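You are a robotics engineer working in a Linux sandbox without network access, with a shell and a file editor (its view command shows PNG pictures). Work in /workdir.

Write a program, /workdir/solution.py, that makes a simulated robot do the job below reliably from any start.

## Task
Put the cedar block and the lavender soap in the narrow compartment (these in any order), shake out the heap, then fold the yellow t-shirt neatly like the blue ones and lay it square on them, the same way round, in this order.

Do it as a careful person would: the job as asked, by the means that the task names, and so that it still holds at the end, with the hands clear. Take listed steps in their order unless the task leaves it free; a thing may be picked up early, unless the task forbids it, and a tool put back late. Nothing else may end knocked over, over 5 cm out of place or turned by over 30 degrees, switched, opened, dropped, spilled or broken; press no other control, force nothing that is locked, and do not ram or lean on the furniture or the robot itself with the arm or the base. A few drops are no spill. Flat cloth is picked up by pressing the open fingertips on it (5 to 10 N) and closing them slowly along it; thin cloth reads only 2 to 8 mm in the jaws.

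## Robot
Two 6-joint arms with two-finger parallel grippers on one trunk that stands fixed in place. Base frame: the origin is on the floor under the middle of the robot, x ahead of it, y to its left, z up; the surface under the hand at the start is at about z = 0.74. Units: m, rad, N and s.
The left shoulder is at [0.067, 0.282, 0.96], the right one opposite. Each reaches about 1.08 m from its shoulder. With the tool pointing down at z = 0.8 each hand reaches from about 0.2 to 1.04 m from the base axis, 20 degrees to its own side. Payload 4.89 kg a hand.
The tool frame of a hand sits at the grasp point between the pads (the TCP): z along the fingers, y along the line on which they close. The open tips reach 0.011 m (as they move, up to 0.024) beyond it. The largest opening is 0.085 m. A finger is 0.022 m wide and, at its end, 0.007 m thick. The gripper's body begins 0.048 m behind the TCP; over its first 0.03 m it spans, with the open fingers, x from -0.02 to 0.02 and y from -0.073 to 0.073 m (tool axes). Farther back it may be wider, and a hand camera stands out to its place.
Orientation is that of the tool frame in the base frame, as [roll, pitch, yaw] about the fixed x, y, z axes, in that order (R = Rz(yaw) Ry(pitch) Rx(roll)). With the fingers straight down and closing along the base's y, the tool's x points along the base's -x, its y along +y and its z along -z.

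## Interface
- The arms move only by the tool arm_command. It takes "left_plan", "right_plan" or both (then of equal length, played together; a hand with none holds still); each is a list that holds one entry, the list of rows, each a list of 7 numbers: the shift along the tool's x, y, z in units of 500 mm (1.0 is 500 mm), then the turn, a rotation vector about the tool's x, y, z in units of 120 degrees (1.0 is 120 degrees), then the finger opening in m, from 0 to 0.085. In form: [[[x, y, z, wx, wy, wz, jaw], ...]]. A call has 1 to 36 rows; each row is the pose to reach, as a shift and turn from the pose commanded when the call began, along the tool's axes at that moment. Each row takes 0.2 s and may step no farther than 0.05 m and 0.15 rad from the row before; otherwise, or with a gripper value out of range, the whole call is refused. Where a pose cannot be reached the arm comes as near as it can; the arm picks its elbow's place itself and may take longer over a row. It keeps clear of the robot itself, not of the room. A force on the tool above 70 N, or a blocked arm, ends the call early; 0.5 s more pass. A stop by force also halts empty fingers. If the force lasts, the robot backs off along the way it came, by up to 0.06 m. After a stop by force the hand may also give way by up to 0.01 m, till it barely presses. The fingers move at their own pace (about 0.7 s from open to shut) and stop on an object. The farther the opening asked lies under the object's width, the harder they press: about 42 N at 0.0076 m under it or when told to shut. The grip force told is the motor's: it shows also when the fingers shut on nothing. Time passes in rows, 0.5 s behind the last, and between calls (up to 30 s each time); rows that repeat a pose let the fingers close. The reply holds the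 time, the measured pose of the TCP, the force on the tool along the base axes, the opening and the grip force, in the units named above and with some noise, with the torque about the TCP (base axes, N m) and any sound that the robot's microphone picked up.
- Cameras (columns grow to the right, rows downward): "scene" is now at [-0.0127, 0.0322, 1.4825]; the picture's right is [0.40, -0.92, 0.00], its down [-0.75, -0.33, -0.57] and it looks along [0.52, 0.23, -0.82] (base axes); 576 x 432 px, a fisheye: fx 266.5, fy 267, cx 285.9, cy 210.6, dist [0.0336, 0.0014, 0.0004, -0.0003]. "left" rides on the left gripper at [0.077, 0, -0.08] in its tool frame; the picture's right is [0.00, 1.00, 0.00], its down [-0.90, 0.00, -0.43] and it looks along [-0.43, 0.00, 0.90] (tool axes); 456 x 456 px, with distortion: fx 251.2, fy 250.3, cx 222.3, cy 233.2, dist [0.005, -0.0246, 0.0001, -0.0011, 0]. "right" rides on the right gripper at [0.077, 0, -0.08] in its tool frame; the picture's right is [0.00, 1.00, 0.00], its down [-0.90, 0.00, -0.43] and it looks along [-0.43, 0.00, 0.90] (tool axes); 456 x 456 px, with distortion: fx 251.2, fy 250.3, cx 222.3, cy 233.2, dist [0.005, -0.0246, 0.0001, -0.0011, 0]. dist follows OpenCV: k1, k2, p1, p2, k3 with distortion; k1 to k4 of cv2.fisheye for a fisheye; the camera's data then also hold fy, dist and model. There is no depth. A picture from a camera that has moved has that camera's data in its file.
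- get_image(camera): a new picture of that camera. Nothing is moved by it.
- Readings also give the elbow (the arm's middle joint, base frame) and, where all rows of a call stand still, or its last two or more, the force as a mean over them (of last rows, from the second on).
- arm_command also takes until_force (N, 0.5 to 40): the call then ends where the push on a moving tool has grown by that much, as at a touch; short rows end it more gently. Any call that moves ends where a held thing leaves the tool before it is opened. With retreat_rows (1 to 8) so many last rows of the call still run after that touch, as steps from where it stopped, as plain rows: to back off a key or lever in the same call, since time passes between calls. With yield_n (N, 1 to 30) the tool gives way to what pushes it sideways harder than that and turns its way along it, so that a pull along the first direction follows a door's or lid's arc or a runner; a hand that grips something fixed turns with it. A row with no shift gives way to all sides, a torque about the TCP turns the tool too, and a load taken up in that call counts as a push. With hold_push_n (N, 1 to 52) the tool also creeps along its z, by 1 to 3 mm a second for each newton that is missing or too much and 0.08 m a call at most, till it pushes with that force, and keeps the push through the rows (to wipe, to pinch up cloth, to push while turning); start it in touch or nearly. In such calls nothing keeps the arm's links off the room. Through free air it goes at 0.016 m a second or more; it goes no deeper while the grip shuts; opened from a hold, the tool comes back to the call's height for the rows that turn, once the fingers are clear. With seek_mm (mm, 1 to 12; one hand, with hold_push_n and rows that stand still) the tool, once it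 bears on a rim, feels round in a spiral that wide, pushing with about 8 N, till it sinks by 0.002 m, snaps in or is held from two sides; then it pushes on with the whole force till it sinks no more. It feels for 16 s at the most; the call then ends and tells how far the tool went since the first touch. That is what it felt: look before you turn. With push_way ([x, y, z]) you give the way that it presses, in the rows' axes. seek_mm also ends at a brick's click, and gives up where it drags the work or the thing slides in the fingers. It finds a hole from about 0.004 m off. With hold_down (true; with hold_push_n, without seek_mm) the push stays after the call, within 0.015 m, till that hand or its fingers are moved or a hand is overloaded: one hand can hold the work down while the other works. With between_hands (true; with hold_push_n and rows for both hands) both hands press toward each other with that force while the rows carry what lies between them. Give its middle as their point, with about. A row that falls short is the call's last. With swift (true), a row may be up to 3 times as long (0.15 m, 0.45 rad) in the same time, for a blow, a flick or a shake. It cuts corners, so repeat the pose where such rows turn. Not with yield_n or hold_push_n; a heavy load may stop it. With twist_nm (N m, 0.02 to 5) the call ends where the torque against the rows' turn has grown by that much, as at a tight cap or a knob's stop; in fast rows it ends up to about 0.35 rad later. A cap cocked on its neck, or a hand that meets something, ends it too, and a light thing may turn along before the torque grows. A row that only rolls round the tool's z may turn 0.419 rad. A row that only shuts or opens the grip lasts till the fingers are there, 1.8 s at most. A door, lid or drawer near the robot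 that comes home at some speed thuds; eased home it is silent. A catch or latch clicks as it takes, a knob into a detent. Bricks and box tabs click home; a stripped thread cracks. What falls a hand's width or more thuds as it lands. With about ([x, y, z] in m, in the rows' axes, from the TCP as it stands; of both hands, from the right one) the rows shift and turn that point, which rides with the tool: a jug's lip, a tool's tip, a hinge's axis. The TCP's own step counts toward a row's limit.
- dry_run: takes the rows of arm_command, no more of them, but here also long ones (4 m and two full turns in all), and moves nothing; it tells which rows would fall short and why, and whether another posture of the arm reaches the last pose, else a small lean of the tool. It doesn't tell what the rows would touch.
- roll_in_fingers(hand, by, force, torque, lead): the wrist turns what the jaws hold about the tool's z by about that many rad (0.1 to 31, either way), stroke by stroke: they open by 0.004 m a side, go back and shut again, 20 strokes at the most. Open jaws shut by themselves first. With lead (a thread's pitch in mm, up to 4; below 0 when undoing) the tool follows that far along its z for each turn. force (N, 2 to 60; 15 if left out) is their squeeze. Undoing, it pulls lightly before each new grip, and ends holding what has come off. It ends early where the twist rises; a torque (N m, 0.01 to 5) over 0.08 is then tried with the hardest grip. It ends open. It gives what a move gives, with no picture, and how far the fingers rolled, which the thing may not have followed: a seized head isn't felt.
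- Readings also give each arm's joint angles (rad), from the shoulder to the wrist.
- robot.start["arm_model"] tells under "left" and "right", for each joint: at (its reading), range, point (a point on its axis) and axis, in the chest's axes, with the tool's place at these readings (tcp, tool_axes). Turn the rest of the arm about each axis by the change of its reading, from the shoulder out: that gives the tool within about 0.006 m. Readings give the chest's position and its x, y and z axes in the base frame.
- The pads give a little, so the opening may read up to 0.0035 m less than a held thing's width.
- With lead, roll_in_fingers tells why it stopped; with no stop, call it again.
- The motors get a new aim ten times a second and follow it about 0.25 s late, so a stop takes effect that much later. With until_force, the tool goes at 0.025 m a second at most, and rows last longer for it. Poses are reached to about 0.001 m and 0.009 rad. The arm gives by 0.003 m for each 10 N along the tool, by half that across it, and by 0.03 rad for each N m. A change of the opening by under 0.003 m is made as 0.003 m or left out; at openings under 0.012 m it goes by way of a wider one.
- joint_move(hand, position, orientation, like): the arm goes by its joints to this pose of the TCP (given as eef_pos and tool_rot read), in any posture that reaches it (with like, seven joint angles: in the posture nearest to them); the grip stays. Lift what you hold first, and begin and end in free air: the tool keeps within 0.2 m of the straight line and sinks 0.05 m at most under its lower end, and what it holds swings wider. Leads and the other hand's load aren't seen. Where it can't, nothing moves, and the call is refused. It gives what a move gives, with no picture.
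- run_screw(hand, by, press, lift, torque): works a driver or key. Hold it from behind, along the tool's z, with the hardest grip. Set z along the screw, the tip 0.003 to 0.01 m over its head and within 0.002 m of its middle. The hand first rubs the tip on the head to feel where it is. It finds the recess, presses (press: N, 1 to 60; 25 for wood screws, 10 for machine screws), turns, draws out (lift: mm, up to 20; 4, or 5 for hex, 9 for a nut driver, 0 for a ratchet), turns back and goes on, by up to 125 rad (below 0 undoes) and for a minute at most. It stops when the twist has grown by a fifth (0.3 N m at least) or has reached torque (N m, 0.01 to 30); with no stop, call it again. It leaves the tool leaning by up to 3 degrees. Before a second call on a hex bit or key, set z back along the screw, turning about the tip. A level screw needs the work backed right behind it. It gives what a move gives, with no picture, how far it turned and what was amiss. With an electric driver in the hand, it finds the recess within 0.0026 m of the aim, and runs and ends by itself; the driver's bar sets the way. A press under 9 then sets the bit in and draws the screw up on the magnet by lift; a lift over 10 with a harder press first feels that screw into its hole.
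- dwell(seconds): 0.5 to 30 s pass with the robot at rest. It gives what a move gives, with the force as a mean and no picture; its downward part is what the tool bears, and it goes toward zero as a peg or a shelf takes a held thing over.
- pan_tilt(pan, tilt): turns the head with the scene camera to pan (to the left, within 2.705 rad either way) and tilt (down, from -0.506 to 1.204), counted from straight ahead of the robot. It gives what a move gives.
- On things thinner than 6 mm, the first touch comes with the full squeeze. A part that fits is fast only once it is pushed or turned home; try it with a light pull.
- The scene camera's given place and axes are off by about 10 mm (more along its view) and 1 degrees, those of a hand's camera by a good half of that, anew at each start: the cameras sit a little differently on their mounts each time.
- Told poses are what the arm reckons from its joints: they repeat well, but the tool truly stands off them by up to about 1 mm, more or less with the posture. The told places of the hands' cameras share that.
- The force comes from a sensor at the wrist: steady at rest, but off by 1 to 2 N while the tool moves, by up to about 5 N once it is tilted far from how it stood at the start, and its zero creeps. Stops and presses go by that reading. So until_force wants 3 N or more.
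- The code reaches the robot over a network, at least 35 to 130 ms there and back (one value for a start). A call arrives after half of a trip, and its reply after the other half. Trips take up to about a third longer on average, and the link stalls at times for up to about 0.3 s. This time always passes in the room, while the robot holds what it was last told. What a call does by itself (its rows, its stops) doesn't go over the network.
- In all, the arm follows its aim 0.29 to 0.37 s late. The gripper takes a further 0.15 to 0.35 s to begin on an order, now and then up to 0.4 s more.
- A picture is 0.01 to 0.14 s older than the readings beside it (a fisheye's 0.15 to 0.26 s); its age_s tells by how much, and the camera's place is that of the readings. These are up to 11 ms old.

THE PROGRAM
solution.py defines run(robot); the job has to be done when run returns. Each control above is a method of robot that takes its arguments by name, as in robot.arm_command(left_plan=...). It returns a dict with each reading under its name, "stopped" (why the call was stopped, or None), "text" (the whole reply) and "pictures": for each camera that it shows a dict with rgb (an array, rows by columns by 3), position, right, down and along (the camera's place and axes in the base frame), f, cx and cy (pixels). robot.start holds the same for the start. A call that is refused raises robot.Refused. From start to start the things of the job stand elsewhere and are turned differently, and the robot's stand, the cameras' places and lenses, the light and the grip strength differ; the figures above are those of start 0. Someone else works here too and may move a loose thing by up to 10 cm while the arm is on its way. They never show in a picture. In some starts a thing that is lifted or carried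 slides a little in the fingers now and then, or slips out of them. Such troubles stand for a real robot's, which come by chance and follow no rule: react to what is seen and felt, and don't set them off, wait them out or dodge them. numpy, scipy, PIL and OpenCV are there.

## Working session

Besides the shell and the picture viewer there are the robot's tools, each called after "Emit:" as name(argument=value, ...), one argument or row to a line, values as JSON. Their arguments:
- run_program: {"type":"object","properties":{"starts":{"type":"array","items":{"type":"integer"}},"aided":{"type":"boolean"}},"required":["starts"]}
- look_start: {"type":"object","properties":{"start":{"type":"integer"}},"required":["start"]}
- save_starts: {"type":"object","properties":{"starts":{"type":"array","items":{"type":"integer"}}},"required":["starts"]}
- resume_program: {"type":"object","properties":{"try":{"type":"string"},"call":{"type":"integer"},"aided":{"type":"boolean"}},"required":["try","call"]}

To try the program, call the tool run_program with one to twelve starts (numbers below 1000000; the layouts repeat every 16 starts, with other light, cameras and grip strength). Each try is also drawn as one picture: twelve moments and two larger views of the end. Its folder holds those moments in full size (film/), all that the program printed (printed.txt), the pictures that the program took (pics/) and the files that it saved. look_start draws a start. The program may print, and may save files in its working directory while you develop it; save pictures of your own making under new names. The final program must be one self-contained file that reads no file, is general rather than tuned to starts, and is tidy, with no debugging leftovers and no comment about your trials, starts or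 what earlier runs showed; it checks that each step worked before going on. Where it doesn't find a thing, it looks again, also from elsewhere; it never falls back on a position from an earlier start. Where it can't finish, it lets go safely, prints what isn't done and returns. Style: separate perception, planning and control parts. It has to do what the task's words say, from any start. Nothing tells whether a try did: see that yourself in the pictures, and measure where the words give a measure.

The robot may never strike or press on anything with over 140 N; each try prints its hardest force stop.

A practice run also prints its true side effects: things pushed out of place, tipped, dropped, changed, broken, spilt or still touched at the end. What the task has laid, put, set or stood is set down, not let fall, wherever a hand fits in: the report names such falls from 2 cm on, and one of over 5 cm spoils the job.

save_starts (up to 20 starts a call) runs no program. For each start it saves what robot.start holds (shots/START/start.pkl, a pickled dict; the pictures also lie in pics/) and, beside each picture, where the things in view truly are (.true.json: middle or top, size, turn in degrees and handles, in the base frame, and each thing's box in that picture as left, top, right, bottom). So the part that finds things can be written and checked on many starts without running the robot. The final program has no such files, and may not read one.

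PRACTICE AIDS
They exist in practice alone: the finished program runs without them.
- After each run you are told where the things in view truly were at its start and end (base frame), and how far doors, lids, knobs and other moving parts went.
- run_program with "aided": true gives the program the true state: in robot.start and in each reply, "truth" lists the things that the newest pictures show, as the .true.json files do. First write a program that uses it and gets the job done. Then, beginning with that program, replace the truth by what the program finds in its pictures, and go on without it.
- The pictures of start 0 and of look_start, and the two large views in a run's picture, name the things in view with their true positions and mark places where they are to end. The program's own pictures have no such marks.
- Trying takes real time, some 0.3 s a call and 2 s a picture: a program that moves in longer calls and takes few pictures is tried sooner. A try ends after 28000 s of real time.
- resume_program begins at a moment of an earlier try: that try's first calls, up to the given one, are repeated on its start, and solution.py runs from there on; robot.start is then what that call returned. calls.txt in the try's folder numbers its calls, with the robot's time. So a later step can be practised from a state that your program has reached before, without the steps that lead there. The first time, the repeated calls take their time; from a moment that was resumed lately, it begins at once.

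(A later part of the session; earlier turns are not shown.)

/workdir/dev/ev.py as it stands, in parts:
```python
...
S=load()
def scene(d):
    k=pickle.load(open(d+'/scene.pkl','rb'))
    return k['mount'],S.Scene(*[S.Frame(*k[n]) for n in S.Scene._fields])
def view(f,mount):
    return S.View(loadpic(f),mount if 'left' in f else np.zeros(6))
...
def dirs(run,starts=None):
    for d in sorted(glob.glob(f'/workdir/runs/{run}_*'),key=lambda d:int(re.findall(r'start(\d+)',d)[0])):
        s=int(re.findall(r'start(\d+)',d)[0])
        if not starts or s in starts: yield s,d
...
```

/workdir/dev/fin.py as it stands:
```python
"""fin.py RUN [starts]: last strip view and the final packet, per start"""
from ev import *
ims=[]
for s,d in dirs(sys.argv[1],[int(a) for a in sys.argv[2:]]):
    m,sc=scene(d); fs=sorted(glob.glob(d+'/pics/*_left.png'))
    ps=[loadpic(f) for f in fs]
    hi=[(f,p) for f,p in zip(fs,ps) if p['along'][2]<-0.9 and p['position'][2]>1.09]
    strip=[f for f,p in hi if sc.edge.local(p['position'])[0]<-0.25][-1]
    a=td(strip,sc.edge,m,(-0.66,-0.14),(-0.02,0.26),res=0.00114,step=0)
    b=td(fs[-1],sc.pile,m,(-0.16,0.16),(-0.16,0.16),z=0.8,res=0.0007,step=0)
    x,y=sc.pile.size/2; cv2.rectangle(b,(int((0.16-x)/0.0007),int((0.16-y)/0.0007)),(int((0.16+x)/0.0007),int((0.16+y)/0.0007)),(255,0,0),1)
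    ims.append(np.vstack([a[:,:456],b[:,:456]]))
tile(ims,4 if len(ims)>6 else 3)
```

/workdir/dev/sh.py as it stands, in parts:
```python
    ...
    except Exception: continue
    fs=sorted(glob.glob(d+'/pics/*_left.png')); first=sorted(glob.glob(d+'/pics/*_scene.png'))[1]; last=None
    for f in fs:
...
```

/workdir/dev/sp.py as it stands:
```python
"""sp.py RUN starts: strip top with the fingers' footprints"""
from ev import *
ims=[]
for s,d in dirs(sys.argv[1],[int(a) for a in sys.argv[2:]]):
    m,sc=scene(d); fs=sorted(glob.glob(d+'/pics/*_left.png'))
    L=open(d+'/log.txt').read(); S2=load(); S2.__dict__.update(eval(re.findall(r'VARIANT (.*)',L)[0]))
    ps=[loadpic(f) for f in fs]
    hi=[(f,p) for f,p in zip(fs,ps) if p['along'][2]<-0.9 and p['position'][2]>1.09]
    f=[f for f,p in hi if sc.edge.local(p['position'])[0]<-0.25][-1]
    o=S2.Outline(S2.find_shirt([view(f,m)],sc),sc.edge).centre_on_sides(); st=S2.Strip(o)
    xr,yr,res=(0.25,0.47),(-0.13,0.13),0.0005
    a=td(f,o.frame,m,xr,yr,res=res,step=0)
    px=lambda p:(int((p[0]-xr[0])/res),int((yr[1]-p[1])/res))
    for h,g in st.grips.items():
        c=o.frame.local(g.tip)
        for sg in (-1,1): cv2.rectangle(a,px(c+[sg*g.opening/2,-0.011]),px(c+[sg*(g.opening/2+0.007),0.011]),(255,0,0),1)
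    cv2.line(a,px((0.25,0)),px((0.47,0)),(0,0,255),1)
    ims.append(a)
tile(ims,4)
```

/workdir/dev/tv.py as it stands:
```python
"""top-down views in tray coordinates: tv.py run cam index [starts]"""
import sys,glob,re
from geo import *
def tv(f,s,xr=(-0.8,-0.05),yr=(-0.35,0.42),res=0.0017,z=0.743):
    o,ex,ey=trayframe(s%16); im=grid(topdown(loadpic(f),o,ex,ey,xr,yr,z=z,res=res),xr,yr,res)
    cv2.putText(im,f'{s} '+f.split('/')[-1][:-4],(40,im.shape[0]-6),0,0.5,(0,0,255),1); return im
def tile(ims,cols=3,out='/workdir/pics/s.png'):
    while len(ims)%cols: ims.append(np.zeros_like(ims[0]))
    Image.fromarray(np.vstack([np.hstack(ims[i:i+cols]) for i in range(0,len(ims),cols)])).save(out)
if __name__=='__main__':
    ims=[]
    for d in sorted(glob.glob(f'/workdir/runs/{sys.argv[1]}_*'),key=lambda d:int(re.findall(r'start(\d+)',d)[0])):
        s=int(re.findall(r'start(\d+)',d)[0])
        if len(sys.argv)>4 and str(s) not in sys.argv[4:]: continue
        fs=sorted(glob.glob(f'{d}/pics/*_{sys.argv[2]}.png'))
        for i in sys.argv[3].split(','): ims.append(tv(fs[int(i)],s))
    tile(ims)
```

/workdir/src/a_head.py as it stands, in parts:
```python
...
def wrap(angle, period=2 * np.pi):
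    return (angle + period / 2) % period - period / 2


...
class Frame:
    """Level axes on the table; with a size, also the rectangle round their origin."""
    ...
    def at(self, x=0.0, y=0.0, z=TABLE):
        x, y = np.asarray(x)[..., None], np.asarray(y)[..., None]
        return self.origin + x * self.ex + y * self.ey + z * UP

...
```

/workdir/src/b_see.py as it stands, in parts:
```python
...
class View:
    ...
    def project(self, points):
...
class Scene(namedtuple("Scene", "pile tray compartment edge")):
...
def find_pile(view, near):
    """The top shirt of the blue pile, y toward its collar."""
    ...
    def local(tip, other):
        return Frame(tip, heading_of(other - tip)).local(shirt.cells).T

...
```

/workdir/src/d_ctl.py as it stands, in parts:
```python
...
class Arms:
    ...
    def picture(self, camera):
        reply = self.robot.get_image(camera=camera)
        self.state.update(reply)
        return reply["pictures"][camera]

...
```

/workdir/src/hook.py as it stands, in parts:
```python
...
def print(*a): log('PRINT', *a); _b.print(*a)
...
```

Emit:
run_program(
  starts=[112,113,114,115,116,117,118,119,120,122,125,126],
  aided=true,
)

```text
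start 112: the program ran to its end; ended at 302 s after 156 calls; force stops 0; side effects: none; picture: runs/018_start112/film.png
truly, at the start (base frame, m): cedar block middle [0.618, 0.112, 0.75], turned 67.0 degrees; narrow compartment top [0.392, -0.103, 0.745], turned -132.0 degrees; lavender soap middle [0.545, 0.067, 0.75], turned 77.0 degrees; yellow t-shirt middle [0.794, 0.017, 0.772], its own corners (two of the hem, then the upper outer ends) [[0.736, 0.072, 0.741], [0.792, 0.024, 0.741], [0.755, -0.087, 0.741], [0.812, 0.11, 0.741]], the middle of its top edge [0.834, -0.06, 0.745], 21% lying open; folded blue t-shirt middle [0.514, -0.209, 0.776], turned -131.0 degrees; folded blue t-shirt middle [0.52, -0.217, 0.755], turned -132.0 degrees; wardrobe tray middle [0.493, -0.192, 0.755], turned -132.0 degrees
truly, at the end (base frame, m): cedar block middle [0.43, -0.059, 0.755], turned 48.0 degrees; narrow compartment top [0.392, -0.103, 0.745], turned -132.0 degrees; lavender soap middle [0.356, -0.141, 0.755], turned 48.0 degrees; yellow t-shirt middle [0.505, -0.211, 0.801], its own corners (two of the hem, then the upper outer ends) [[0.572, -0.24, 0.795], [0.529, -0.292, 0.795], [0.494, -0.308, 0.804], [0.583, -0.189, 0.799]], the middle of its top edge [0.588, -0.284, 0.788], 29% lying open; folded blue t-shirt middle [0.514, -0.209, 0.776], turned -131.0 degrees; folded blue t-shirt middle [0.52, -0.217, 0.755], turned -132.0 degrees; wardrobe tray middle [0.493, -0.192, 0.755], turned -132.0 degrees
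Trying again: the fingers did not close on the cedar block alone
moves ends side stroke
excess 0.008
excess -0.005
Edges: [-0.092  0.096 -0.112  0.12 ]
Done.

start 113: the program ran to its end; ended at 70 s after 59 calls; force stops 0; side effects: none; picture: runs/018_start113/film.png
truly, at the start (base frame, m): cedar block middle [0.611, 0.071, 0.75], turned -70.0 degrees; narrow compartment top [0.366, -0.137, 0.745], turned -136.0 degrees; lavender soap middle [0.49, 0.037, 0.75], turned 25.0 degrees; yellow t-shirt middle [0.725, -0.038, 0.772], its own corners (two of the hem, then the upper outer ends) [[0.666, 0.014, 0.741], [0.723, -0.031, 0.741], [0.69, -0.143, 0.741], [0.74, 0.055, 0.741]], the middle of its top edge [0.768, -0.114, 0.745], 20% lying open; folded blue t-shirt middle [0.479, -0.252, 0.776], turned -136.0 degrees; folded blue t-shirt middle [0.48, -0.262, 0.755], turned -137.0 degrees; wardrobe tray middle [0.459, -0.234, 0.755], turned -136.0 degrees; battery pack middle [0.972, -0.454, 0.807], turned -42.0 degrees
truly, at the end (base frame, m): cedar block middle [0.611, 0.071, 0.75], turned -70.0 degrees; narrow compartment top [0.366, -0.137, 0.745], turned -136.0 degrees; lavender soap middle [0.49, 0.037, 0.75], turned 25.0 degrees; yellow t-shirt middle [0.725, -0.038, 0.772], its own corners (two of the hem, then the upper outer ends) [[0.666, 0.014, 0.741], [0.723, -0.031, 0.741], [0.69, -0.143, 0.741], [0.74, 0.055, 0.741]], the middle of its top edge [0.768, -0.114, 0.745], 20% lying open; folded blue t-shirt middle [0.479, -0.252, 0.776], turned -136.0 degrees; folded blue t-shirt middle [0.48, -0.262, 0.755], turned -137.0 degrees; wardrobe tray middle [0.459, -0.234, 0.755], turned -136.0 degrees
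Trying again: the hands would meet
Trying again: the hands would meet
Trying again: the hands would meet
Trying again: the hands would meet
Stopped: the hands would meet. Not done: find the things; put the block and the soap in the narrow compartment; shake out the t-shirt, fold it neatly and lay it square on the pile

start 114: the program ran to its end; ended at 281 s after 148 calls; force stops 1, the hardest at 90 N; side effects: none; picture: runs/018_start114/film.png
truly, at the start (base frame, m): cedar block middle [0.54, 0.027, 0.75], turned 78.0 degrees; narrow compartment top [0.357, -0.138, 0.745], turned -135.0 degrees; lavender soap middle [0.449, 0.035, 0.75], turned -147.0 degrees; yellow t-shirt middle [0.727, -0.076, 0.772], its own corners (two of the hem, then the upper outer ends) [[0.655, -0.043, 0.741], [0.723, -0.07, 0.741], [0.725, -0.187, 0.741], [0.714, 0.017, 0.741]], the middle of its top edge [0.79, -0.135, 0.745], 21% lying open; folded blue t-shirt middle [0.473, -0.251, 0.776], turned -134.0 degrees; folded blue t-shirt middle [0.475, -0.259, 0.755], turned -136.0 degrees; wardrobe tray middle [0.453, -0.233, 0.755], turned -135.0 degrees
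truly, at the end (base frame, m): cedar block middle [0.397, -0.1, 0.755], turned 45.0 degrees; narrow compartment top [0.357, -0.138, 0.745], turned -135.0 degrees; lavender soap middle [0.318, -0.177, 0.755], turned -135.0 degrees; yellow t-shirt middle [0.461, -0.252, 0.8], its own corners (two of the hem, then the upper outer ends) [[0.517, -0.288, 0.795], [0.478, -0.331, 0.795], [0.457, -0.345, 0.798], [0.54, -0.252, 0.792]], the middle of its top edge [0.545, -0.326, 0.788], 29% lying open; folded blue t-shirt middle [0.473, -0.251, 0.776], turned -134.0 degrees; folded blue t-shirt middle [0.475, -0.259, 0.755], turned -136.0 degrees; wardrobe tray middle [0.453, -0.233, 0.755], turned -135.0 degrees
moves ends side stroke
excess 0.014
excess -0.004
Trying again: stopped in row 11 (left hand): the force on the tool passed its limit at 90 N (the readings are from after the stop) (hand on the other arm); the commanded pose is now the measured one
Edges: [-0.09   0.102 -0.112  0.122]
Done.

start 115: the program ran to its end; ended at 467 s after 211 calls; force stops 0; side effects: none; picture: runs/018_start115/film.png
truly, at the start (base frame, m): cedar block middle [0.67, 0.174, 0.75], turned -63.0 degrees; narrow compartment top [0.472, -0.02, 0.745], turned -138.0 degrees; lavender soap middle [0.629, 0.1, 0.75], turned -24.0 degrees; yellow t-shirt middle [0.858, 0.056, 0.772], its own corners (two of the hem, then the upper outer ends) [[0.782, 0.081, 0.741], [0.853, 0.061, 0.741], [0.867, -0.054, 0.741], [0.835, 0.147, 0.741]], the middle of its top edge [0.927, 0.004, 0.745], 21% lying open; folded blue t-shirt middle [0.582, -0.139, 0.776], turned -137.0 degrees; folded blue t-shirt middle [0.582, -0.149, 0.755], turned -139.0 degrees; wardrobe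 tray middle [0.563, -0.12, 0.755], turned -138.0 degrees
truly, at the end (base frame, m): cedar block middle [0.513, 0.018, 0.755], turned -138.0 degrees; narrow compartment top [0.472, -0.02, 0.745], turned -138.0 degrees; lavender soap middle [0.432, -0.056, 0.755], turned 42.0 degrees; yellow t-shirt middle [0.58, -0.136, 0.801], its own corners (two of the hem, then the upper outer ends) [[0.645, -0.175, 0.795], [0.615, -0.196, 0.795], [0.613, -0.204, 0.798], [0.647, -0.134, 0.801]], the middle of its top edge [0.65, -0.208, 0.79], 26% lying open; folded blue t-shirt middle [0.582, -0.139, 0.776], turned -137.0 degrees
moves ends side stroke stroke stroke side stroke stroke stroke side
excess 0.014
excess 0.007
Edges: [-0.092  0.09  -0.108  0.12 ]
Done.

start 116: the program ran to its end; ended at 339 s after 163 calls; force stops 0; side effects: none; picture: runs/018_start116/film.png
truly, at the start (base frame, m): cedar block middle [0.781, 0.162, 0.75], turned -173.0 degrees; narrow compartment top [0.539, -0.03, 0.745], turned -134.0 degrees; lavender soap middle [0.656, 0.116, 0.75], turned -107.0 degrees; yellow t-shirt middle [0.897, 0.095, 0.772], its own corners (two of the hem, then the upper outer ends) [[0.847, 0.156, 0.741], [0.896, 0.103, 0.741], [0.847, -0.003, 0.741], [0.927, 0.185, 0.741]], the middle of its top edge [0.929, 0.014, 0.745], 21% lying open; folded blue t-shirt middle [0.656, -0.142, 0.776], turned -134.0 degrees; folded blue t-shirt middle [0.659, -0.151, 0.755], turned -135.0 degrees; wardrobe tray middle [0.636, -0.125, 0.755], turned -134.0 degrees
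truly, at the end (base frame, m): cedar block middle [0.503, -0.067, 0.755], turned -135.0 degrees; narrow compartment top [0.539, -0.03, 0.745], turned -134.0 degrees; lavender soap middle [0.605, 0.036, 0.755], turned 45.0 degrees; yellow t-shirt middle [0.66, -0.132, 0.8], its own corners (two of the hem, then the upper outer ends) [[0.719, -0.156, 0.794], [0.697, -0.197, 0.794], [0.67, -0.206, 0.798], [0.726, -0.135, 0.805]], the middle of its top edge [0.729, -0.222, 0.793], 28% lying open
Trying again: stopped in row 9 (left hand): the held thing left the tool; the commanded pose is now the measured one
moves ends side stroke stroke
excess 0.028
excess -0.004
Edges: [-0.102  0.09  -0.11   0.122]
Done.

start 117: the program ran to its end; ended at 322 s after 161 calls; force stops 0; side effects: none; picture: runs/018_start117/film.png
truly, at the start (base frame, m): cedar block middle [0.637, 0.164, 0.75], turned 113.0 degrees; narrow compartment top [0.428, -0.067, 0.745], turned -135.0 degrees; lavender soap middle [0.589, 0.05, 0.75], turned -176.0 degrees; yellow t-shirt middle [0.819, 0.003, 0.772], its own corners (two of the hem, then the upper outer ends) [[0.776, 0.07, 0.741], [0.818, 0.011, 0.741], [0.757, -0.088, 0.741], [0.859, 0.089, 0.741]], the middle of its top edge [0.84, -0.081, 0.745], 21% lying open; folded blue t-shirt middle [0.543, -0.18, 0.776], turned -134.0 degrees; folded blue t-shirt middle [0.546, -0.189, 0.755], turned -136.0 degrees; wardrobe tray middle [0.523, -0.163, 0.755], turned -135.0 degrees
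truly, at the end (base frame, m): cedar block middle [0.465, -0.027, 0.755], turned 45.0 degrees; narrow compartment top [0.428, -0.067, 0.745], turned -135.0 degrees; lavender soap middle [0.388, -0.106, 0.755], turned -132.0 degrees; yellow t-shirt middle [0.54, -0.182, 0.802], its own corners (two of the hem, then the upper outer ends) [[0.584, -0.219, 0.795], [0.57, -0.231, 0.795], [0.544, -0.287, 0.788], [0.617, -0.155, 0.797]], the middle of its top edge [0.622, -0.256, 0.788], 28% lying open; folded blue t-shirt middle [0.543, -0.18, 0.776], turned -134.0 degrees; folded blue t-shirt middle [0.546, -0.189, 0.755], turned -136.0 degrees; wardrobe tray middle [0.523, -0.163, 0.755], turned -135.0 degrees
Trying again: stopped in row 4 (left hand): the held thing left the tool; the commanded pose is now the measured one
moves failed ends side stroke
excess 0.022
excess 0.004
Edges: [-0.096  0.102 -0.108  0.124]
Done.

start 118: the program ran to its end; ended at 297 s after 148 calls; force stops 0; side effects: none; picture: runs/018_start118/film.png
truly, at the start (base frame, m): cedar block middle [0.724, 0.251, 0.75], turned -46.0 degrees; narrow compartment top [0.479, 0.038, 0.745], turned -133.0 degrees; lavender soap middle [0.649, 0.198, 0.75], turned 57.0 degrees; yellow t-shirt middle [0.884, 0.127, 0.772], its own corners (two of the hem, then the upper outer ends) [[0.848, 0.198, 0.741], [0.884, 0.134, 0.741], [0.813, 0.042, 0.741], [0.933, 0.208, 0.741]], the middle of its top edge [0.896, 0.041, 0.745], 21% lying open; folded blue t-shirt middle [0.597, -0.072, 0.776], turned -133.0 degrees; folded blue t-shirt middle [0.602, -0.081, 0.755], turned -134.0 degrees; wardrobe tray middle [0.577, -0.055, 0.755], turned -133.0 degrees
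truly, at the end (base frame, m): cedar block middle [0.515, 0.078, 0.755], turned -133.0 degrees; narrow compartment top [0.479, 0.038, 0.745], turned -133.0 degrees; lavender soap middle [0.44, -0.003, 0.755], turned 48.0 degrees; yellow t-shirt middle [0.596, -0.064, 0.801], its own corners (two of the hem, then the upper outer ends) [[0.644, -0.089, 0.796], [0.632, -0.123, 0.804], [0.584, -0.144, 0.803], [0.655, -0.052, 0.808]], the middle of its top edge [0.672, -0.138, 0.788], 27% lying open
moves ends side stroke
excess 0.02
excess 0.002
Edges: [-0.098  0.094 -0.112  0.106]
Done.

start 119: the program ran to its end; ended at 356 s after 174 calls; force stops 0; side effects: none; picture: runs/018_start119/film.png
truly, at the start (base frame, m): cedar block middle [0.658, 0.113, 0.75], turned -138.0 degrees; narrow compartment top [0.474, -0.116, 0.745], turned -136.0 degrees; lavender soap middle [0.56, 0.048, 0.75], turned 157.0 degrees; yellow t-shirt middle [0.84, -0.05, 0.772], its own corners (two of the hem, then the upper outer ends) [[0.797, 0.017, 0.741], [0.84, -0.042, 0.741], [0.778, -0.142, 0.741], [0.88, 0.036, 0.741]], the middle of its top edge [0.861, -0.134, 0.745], 21% lying open; folded blue t-shirt middle [0.589, -0.23, 0.776], turned -135.0 degrees; folded blue t-shirt middle [0.591, -0.239, 0.755], turned -136.0 degrees; wardrobe tray middle [0.569, -0.212, 0.755], turned -136.0 degrees
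truly, at the end (base frame, m): cedar block middle [0.513, -0.076, 0.755], turned -136.0 degrees; narrow compartment top [0.474, -0.116, 0.745], turned -136.0 degrees; lavender soap middle [0.434, -0.152, 0.755], turned -136.0 degrees; yellow t-shirt middle [0.583, -0.224, 0.8], its own corners (two of the hem, then the upper outer ends) [[0.651, -0.257, 0.794], [0.625, -0.275, 0.8], [0.572, -0.319, 0.793], [0.628, -0.219, 0.806]], the middle of its top edge [0.659, -0.313, 0.788], 29% lying open; folded blue t-shirt middle [0.589, -0.23, 0.776], turned -135.0 degrees; folded blue t-shirt middle [0.591, -0.239, 0.755], turned -136.0 degrees; wardrobe tray middle [0.569, -0.212, 0.755], turned -136.0 degrees
moves ends side stroke stroke stroke side
excess 0.014
excess -0.007
Edges: [-0.09   0.096 -0.112  0.118]
Done.

start 120: the program ran to its end; ended at 470 s after 206 calls; force stops 0; side effects: none; picture: runs/018_start120/film.png
truly, at the start (base frame, m): cedar block middle [0.68, 0.296, 0.75], turned 78.0 degrees; narrow compartment top [0.462, 0.085, 0.745], turned -139.0 degrees; lavender soap middle [0.593, 0.216, 0.75], turned 6.0 degrees; yellow t-shirt middle [0.792, 0.139, 0.772], its own corners (two of the hem, then the upper outer ends) [[0.737, 0.197, 0.741], [0.79, 0.146, 0.741], [0.748, 0.037, 0.741], [0.815, 0.23, 0.741]], the middle of its top edge [0.828, 0.06, 0.745], 21% lying open; folded blue t-shirt middle [0.569, -0.036, 0.776], turned -138.0 degrees; folded blue t-shirt middle [0.569, -0.046, 0.755], turned -139.0 degrees; wardrobe tray middle [0.55, -0.017, 0.755], turned -139.0 degrees
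truly, at the end (base frame, m): cedar block middle [0.501, 0.123, 0.755], turned 41.0 degrees; narrow compartment top [0.462, 0.085, 0.745], turned -139.0 degrees; lavender soap middle [0.419, 0.049, 0.755], turned 41.0 degrees; yellow t-shirt middle [0.568, -0.027, 0.799], its own corners (two of the hem, then the upper outer ends) [[0.682, -0.033, 0.792], [0.592, -0.095, 0.796], [0.599, -0.071, 0.799], [0.606, -0.053, 0.798]], the middle of its top edge [0.625, -0.108, 0.788], 29% lying open
moves ends side stroke stroke stroke side stroke stroke stroke side
excess 0.022
excess -0.005
Edges: [-0.112  0.094 -0.118  0.102]
Stopped: it sticks out by 0.023 m. Not done: shake out the t-shirt, fold it neatly and lay it square on the pile

start 122: the program ran to its end; ended at 328 s after 159 calls; force stops 0; side effects: none; picture: runs/018_start122/film.png
truly, at the start (base frame, m): cedar block middle [0.574, 0.211, 0.75], turned -140.0 degrees; narrow compartment top [0.392, -0.032, 0.745], turned -135.0 degrees; lavender soap middle [0.521, 0.105, 0.75], turned -100.0 degrees; yellow t-shirt middle [0.773, 0.072, 0.772], its own corners (two of the hem, then the upper outer ends) [[0.74, 0.144, 0.741], [0.774, 0.079, 0.741], [0.7, -0.011, 0.741], [0.825, 0.151, 0.741]], the middle of its top edge [0.783, -0.015, 0.745], 21% lying open; folded blue t-shirt middle [0.508, -0.145, 0.776], turned -134.0 degrees; folded blue t-shirt middle [0.51, -0.153, 0.755], turned -136.0 degrees; wardrobe tray middle [0.488, -0.127, 0.755], turned -135.0 degrees
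truly, at the end (base frame, m): cedar block middle [0.432, 0.007, 0.755], turned -135.0 degrees; narrow compartment top [0.392, -0.032, 0.745], turned -135.0 degrees; lavender soap middle [0.353, -0.069, 0.755], turned -135.0 degrees; yellow t-shirt middle [0.505, -0.14, 0.8], its own corners (two of the hem, then the upper outer ends) [[0.627, -0.133, 0.788], [0.529, -0.205, 0.795], [0.531, -0.213, 0.796], [0.54, -0.131, 0.805]], the middle of its top edge [0.582, -0.218, 0.788], 29% lying open; folded blue t-shirt middle [0.508, -0.145, 0.776], turned -134.0 degrees; folded blue t-shirt middle [0.51, -0.153, 0.755], turned -136.0 degrees
Trying again: the right hand holds no cloth
moves failed ends side stroke
excess 0.02
excess -0.002
Edges: [-0.112  0.092 -0.112  0.118]
Stopped: it sticks out by 0.022 m. Not done: shake out the t-shirt, fold it neatly and lay it square on the pile

start 125: the program ran to its end; ended at 335 s after 164 calls; force stops 0; side effects: none; picture: runs/018_start125/film.png
truly, at the start (base frame, m): cedar block middle [0.709, 0.156, 0.75], turned 170.0 degrees; narrow compartment top [0.534, -0.032, 0.745], turned -135.0 degrees; lavender soap middle [0.656, 0.097, 0.75], turned 45.0 degrees; yellow t-shirt middle [0.91, 0.015, 0.772], its own corners (two of the hem, then the upper outer ends) [[0.865, 0.08, 0.741], [0.91, 0.023, 0.741], [0.852, -0.079, 0.741], [0.948, 0.102, 0.741]], the middle of its top edge [0.935, -0.068, 0.745], 21% lying open; folded blue t-shirt middle [0.649, -0.145, 0.776], turned -134.0 degrees; folded blue t-shirt middle [0.652, -0.153, 0.755], turned -136.0 degrees; wardrobe tray middle [0.629, -0.127, 0.755], turned -135.0 degrees
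truly, at the end (base frame, m): cedar block middle [0.574, 0.008, 0.755], turned -135.0 degrees; narrow compartment top [0.534, -0.032, 0.745], turned -135.0 degrees; lavender soap middle [0.495, -0.07, 0.755], turned 45.0 degrees; yellow t-shirt middle [0.657, -0.133, 0.801], its own corners (two of the hem, then the upper outer ends) [[0.743, -0.145, 0.792], [0.7, -0.19, 0.797], [0.647, -0.214, 0.803], [0.727, -0.127, 0.8]], the middle of its top edge [0.718, -0.212, 0.788], 27% lying open
moves ends side stroke stroke
excess 0.04
excess -0.009
Edges: [-0.1    0.088 -0.106  0.12 ]
Done.

start 126: the program ran to its end; ended at 476 s after 212 calls; force stops 0; side effects: none; picture: runs/018_start126/film.png
truly, at the start (base frame, m): cedar block middle [0.652, 0.177, 0.75], turned -144.0 degrees; narrow compartment top [0.4, -0.03, 0.745], turned -134.0 degrees; lavender soap middle [0.513, 0.152, 0.75], turned 46.0 degrees; yellow t-shirt middle [0.756, 0.035, 0.772], its own corners (two of the hem, then the upper outer ends) [[0.723, 0.108, 0.741], [0.757, 0.043, 0.741], [0.681, -0.046, 0.741], [0.808, 0.114, 0.741]], the middle of its top edge [0.765, -0.051, 0.745], 21% lying open; folded blue t-shirt middle [0.518, -0.14, 0.776], turned -133.0 degrees; folded blue t-shirt middle [0.522, -0.149, 0.755], turned -135.0 degrees; wardrobe tray middle [0.497, -0.123, 0.755], turned -134.0 degrees
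truly, at the end (base frame, m): cedar block middle [0.438, 0.012, 0.755], turned -134.0 degrees; narrow compartment top [0.4, -0.03, 0.745], turned -134.0 degrees; lavender soap middle [0.361, -0.068, 0.755], turned 47.0 degrees; yellow t-shirt middle [0.516, -0.149, 0.8], its own corners (two of the hem, then the upper outer ends) [[0.587, -0.183, 0.794], [0.529, -0.251, 0.788], [0.542, -0.195, 0.795], [0.597, -0.136, 0.802]], the middle of its top edge [0.596, -0.211, 0.79], 28% lying open; folded blue t-shirt middle [0.518, -0.14, 0.776], turned -133.0 degrees; folded blue t-shirt middle [0.522, -0.149, 0.755], turned -135.0 degrees
Trying again: the left hand holds no cloth
moves ends failed ends side stroke stroke turn side
excess 0.0
excess 0.002
Edges: [-0.086  0.104 -0.102  0.12 ]
Done.
```

```bash
cd /workdir/dev; python fin.py 018 112 114 115 116 117 118 119 120 122 125 126; cd ../runs; head -8 018_start113/log.txt | cut -c1-220; grep -B6 -A3 "90 N" 018_start114/log.txt | grep -v TRUE | cut -c1-260 | head -16
```

```text
VARIANT {'SIDE_DROP': 0.07, 'SIDE_RISE': 0.07, 'FLAT': 0.004}
PRINT Trying again: the hands would meet
t=17.1 real=22 recover n=1 {} l:[ 0.455 -0.249  1.091] F[ 0. -0. -0.] gap 0.0851 r:[ 0.45  -0.5    0.981] F[-0. -0.  0.] gap 0.0851  
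t=17.9 real=23 recover n=1 {} l:[ 0.456 -0.25   1.091] F[ 0. -0. -1.] gap 0.0851 r:[ 0.45  -0.5    0.981] F[-0. -0.  0.] gap 0.0851  
PRINT Trying again: the hands would meet
t=33.7 real=47 recover n=1 {} l:[ 0.456 -0.249  1.09 ] F[ 1.  0. -1.] gap 0.0851 r:[ 0.45 -0.5   0.98] F[ 0. -0.  0.] gap 0.0851  
t=34.6 real=48 recover n=1 {} l:[ 0.456 -0.249  1.091] F[ 0. -0. -1.] gap 0.0851 r:[ 0.45  -0.5    0.979] F[-0. -0.  0.] gap 0.0851  
PRINT Trying again: the hands would meet
t=214.6 real=1121 fold_side n=3 {} l:[0.799 0.229 0.847] F[-0.  1. -1.] gap 0.0403  
t=218.8 real=1158 fold_side n=13 {} l:[ 0.707 -0.05   0.986] F[-0. -1. -1.] gap 0.0853  
PRINT excess -0.004
t=220.3 real=1169 fold_side n=1 {} r:[0.597 0.028 0.77 ] F[-2. -1.  1.] gap 0.0400  
t=221.6 real=1178 fold_side n=3 {} r:[0.574 0.048 0.858] F[-1. -1.  2.] gap 0.0400  
t=224.2 real=1181 see_pile n=14 {} l:[ 0.564 -0.192  1.   ] F[ 7. -3. -0.] gap 0.0853 r:[ 0.49 -0.28  0.93] F[-5.  2. -1.] gap 0.0400 stopped in row 11 (left hand): the force on the tool passed its limit at 90 N (the readings are from after the stop) (hand on 
PRINT Trying again: stopped in row 11 (left hand): the force on the tool passed its limit at 90 N (the readings are from after the stop) (hand on the other arm); the commanded pose is now the measured one
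t=226.4 real=1183 recover n=1 {} l:[ 0.563 -0.192  1.   ] F[ 0. -1.  0.] gap 0.0853 r:[ 0.49  -0.279  0.931] F[-0. -0.  1.] gap 0.0521  
t=227.3 real=1185 recover n=1 {} l:[ 0.564 -0.192  0.999] F[ 5. -5.  2.] gap 0.0853 r:[ 0.49  -0.279  0.93 ] F[-6.  3. -0.] gap 0.0521  
t=229.3 real=1188 see_pile n=6 {} l:[ 0.475 -0.258  0.995] F[-0. -1. -0.] gap 0.0853 r:[ 0.45  -0.501  0.979] F[ 0. -0.  0.] gap 0.0521  
```

View /workdir/pics/s.png

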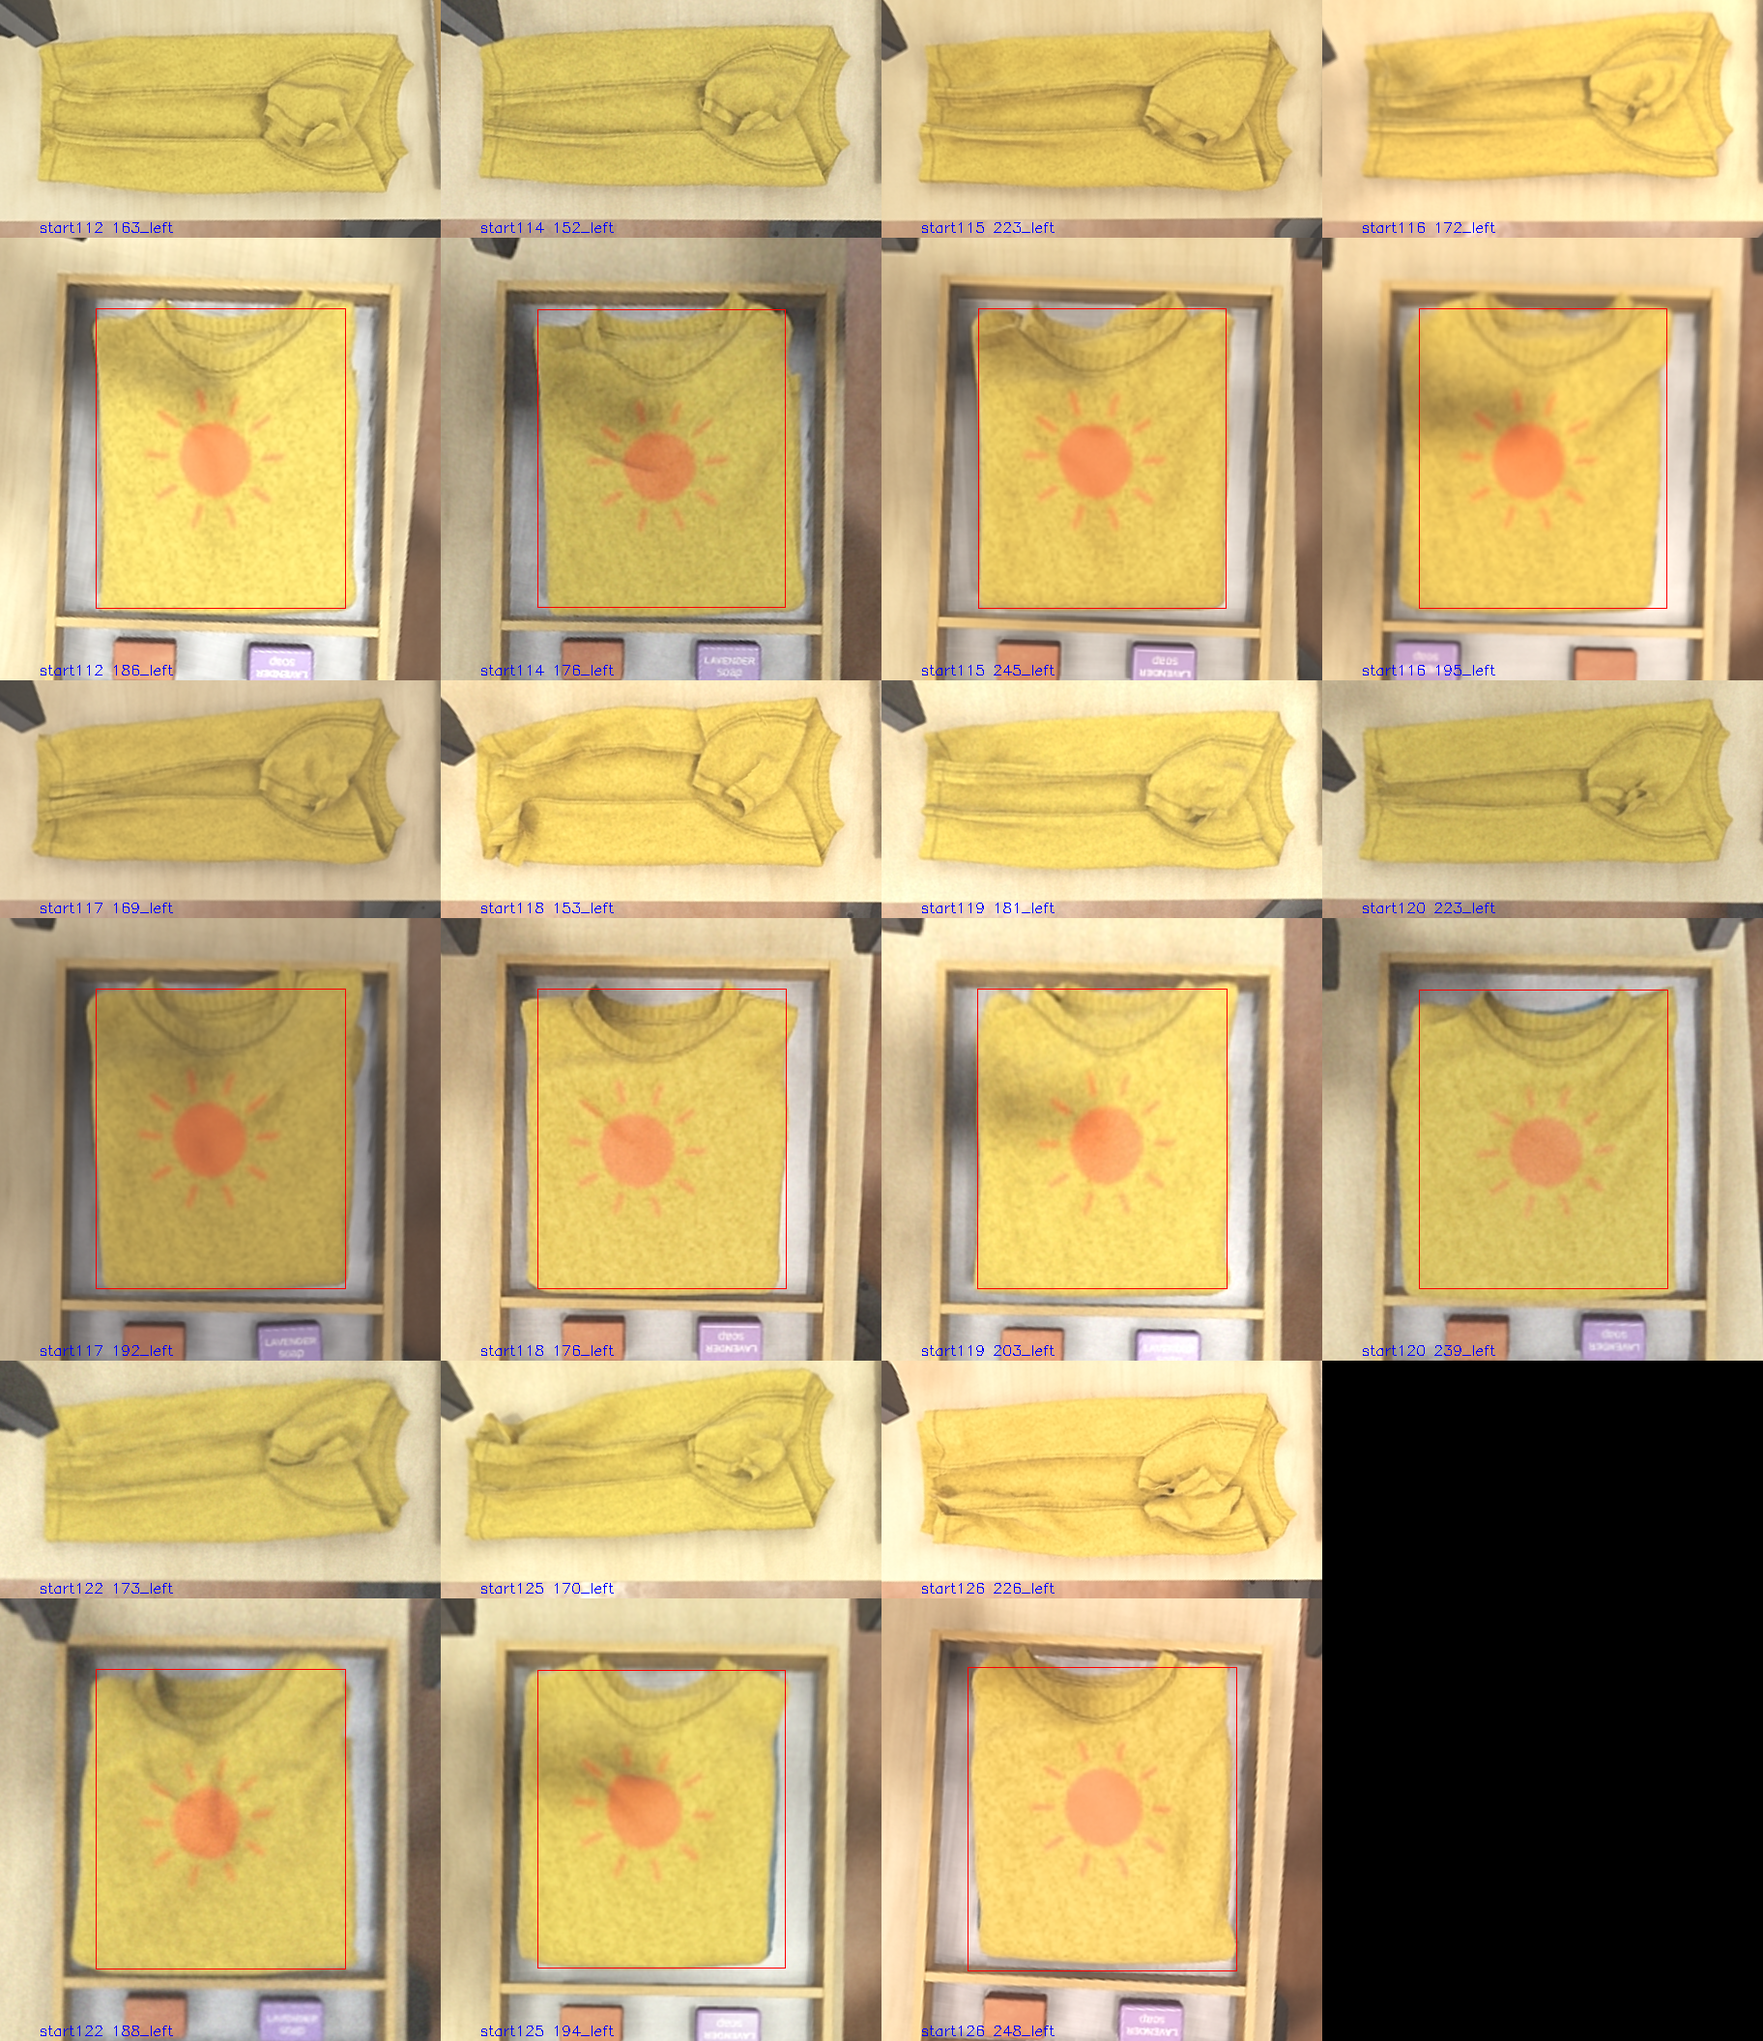

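```bash
cd /workdir/dev; cat > hg.py <<'EOF'
"""hg.py RUN starts: the hanging strip rectified into the pile's x-z plane"""
from ev import *
ims=[]
for s,d in dirs(sys.argv[1],[int(a) for a in sys.argv[2:]]):
    m,sc=scene(d)
    fs=sorted(glob.glob(d+'/pics/*_scene.png'),key=lambda f:int(f.split('/')[-1].split('_')[0]))[-4:]
    v=view(fs[0],m); X,Z=np.meshgrid(np.arange(-0.15,0.15,0.001),np.arange(1.28,0.78,-0.001))
    c,r=v.project(sc.pile.at(X,0.11+0*X,0)+Z[...,None]*S.UP)
    im=cv2.remap(v.picture['rgb'],c.astype(np.float32),r.astype(np.float32),cv2.INTER_CUBIC)
    for x in (55,150,245): cv2.line(im,(x,0),(x,500),(255,0,0),1)
    cv2.putText(im,str(s),(4,490),0,0.6,(0,0,255),2); ims.append(im)
tile(ims,6)
EOF
python hg.py 018 112 114 115 116 117 118 119 120 122 125 126; python - <<'EOF'
from ev import *
T={112:(.514,-.209,-131),114:(.473,-.251,-134),115:(.582,-.139,-137),116:(.656,-.142,-134),117:(.543,-.18,-134),118:(.597,-.072,-133),119:(.589,-.23,-135),120:(.569,-.036,-138),122:(.508,-.145,-134),125:(.649,-.145,-134),126:(.518,-.14,-133)}
for s,d in dirs('018'):
    if s not in T: continue
    m,sc=scene(d); t=S.Frame(T[s][:2],np.radians(T[s][2]))
    out=[]
    for f in sorted(glob.glob(d+'/pics/*_left.png')):
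        v=view(f,m)
        if np.linalg.norm(v.position[:2]-t.origin[:2])<0.03 and abs(v.position[2]-1.11)<0.01:
            p=S.find_pile(v,t.origin)
            if p: out.append(f"{np.round(t.local(p.origin),3)} {np.degrees(S.wrap(p.angle-t.angle)):.1f} {np.round(p.size,3)}")
    print(s,*out[-2:],sep=' | ')
EOF
```

```text
112 | [ 0.    -0.002] 0.4 [0.181 0.218] | [ 0.    -0.002] 0.4 [0.18  0.217]
114 | [-0.001 -0.002] 0.3 [0.179 0.216] | [-0.    -0.002] 0.3 [0.179 0.215]
115 | [-0.    -0.002] 0.7 [0.179 0.217] | [ 0.    -0.002] 1.2 [0.178 0.217]
116 | [-0.003 -0.003] 0.3 [0.179 0.216] | [-0.001 -0.002] 1.9 [0.178 0.217]
117 | [-0.001 -0.002] 0.3 [0.18  0.217] | [-0.001 -0.002] 0.4 [0.18  0.217]
118 | [-0.002 -0.002] 0.9 [0.18  0.217] | [-0.002 -0.003] 0.6 [0.18  0.217]
119 | [ 0.    -0.003] 0.8 [0.18  0.217]
120 | [-0.001 -0.003] 0.1 [0.18  0.216]
122 | [-0.001 -0.001] 0.3 [0.18  0.217] | [-0.001 -0.001] 1.2 [0.18  0.219]
125
126 | [ 0.    -0.002] 0.2 [0.18  0.216] | [ 0.    -0.002] 0.1 [0.179 0.216]
```

View /workdir/pics/s.png

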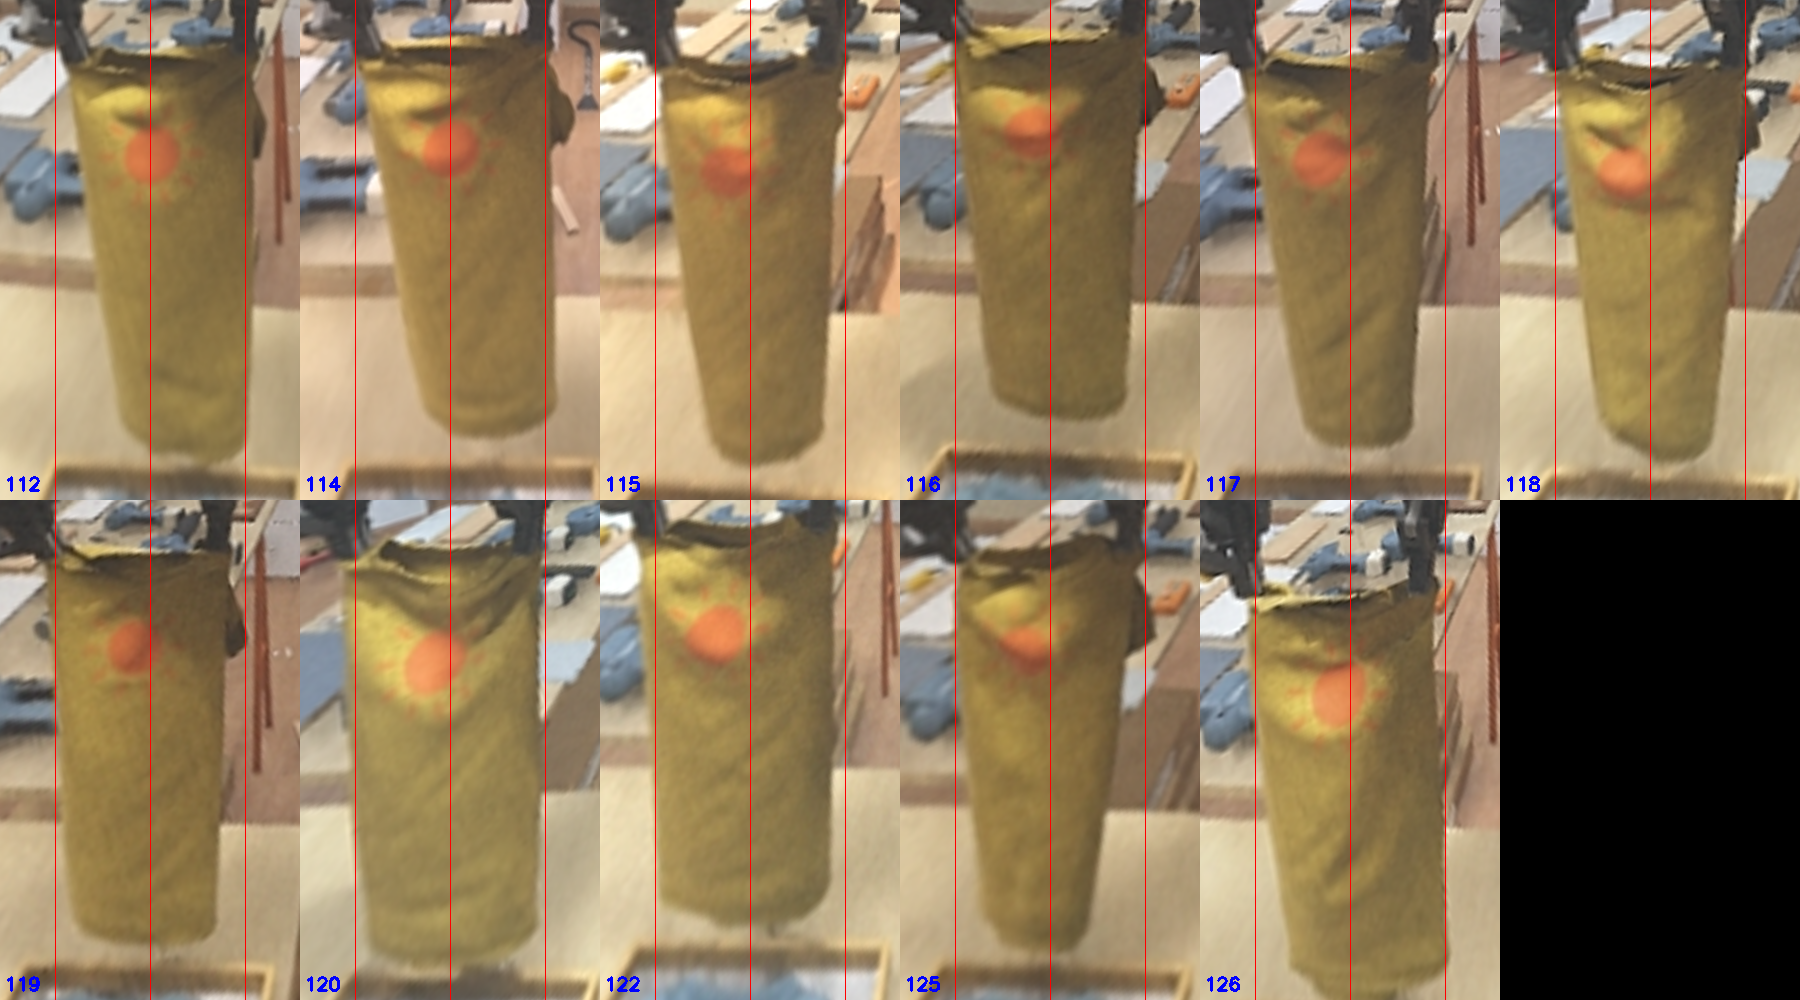

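```bash
cd /workdir/dev; python sp.py 018 112 115 117 119 120 122 125 126; cd ../runs; for s in 112 115 117 119 120 122 125 126; do echo -n "$s "; grep -E "lay_strip n=" 018_start$s/log.txt | sed -n '4,5p' | sed -E 's/.*t=([0-9.]*) .*l:.*gap ([.0-9]*) r:.*gap ([.0-9]*).*/\1 \2 \3/' | tr '\n' '|'; echo; done
```

```text
112 265.1 0.0040 0.0059|273.1 0.0036 0.0040|
115 431.2 0.0040 0.0044|438.9 0.0040 0.0040|
117 286.1 0.0045 0.0053|293.3 0.0040 0.0047|
119 319.3 0.0036 0.0024|326.9 0.0032 0.0024|
120 439.6 0.0032 0.0040|448.9 0.0032 0.0036|
122 299.2 0.0031 0.0047|306.7 0.0031 0.0043|
125 295.4 0.0041 0.0032|304.8 0.0036 0.0032|
126 439.9 0.0045 0.0036|447.1 0.0036 0.0036|
```

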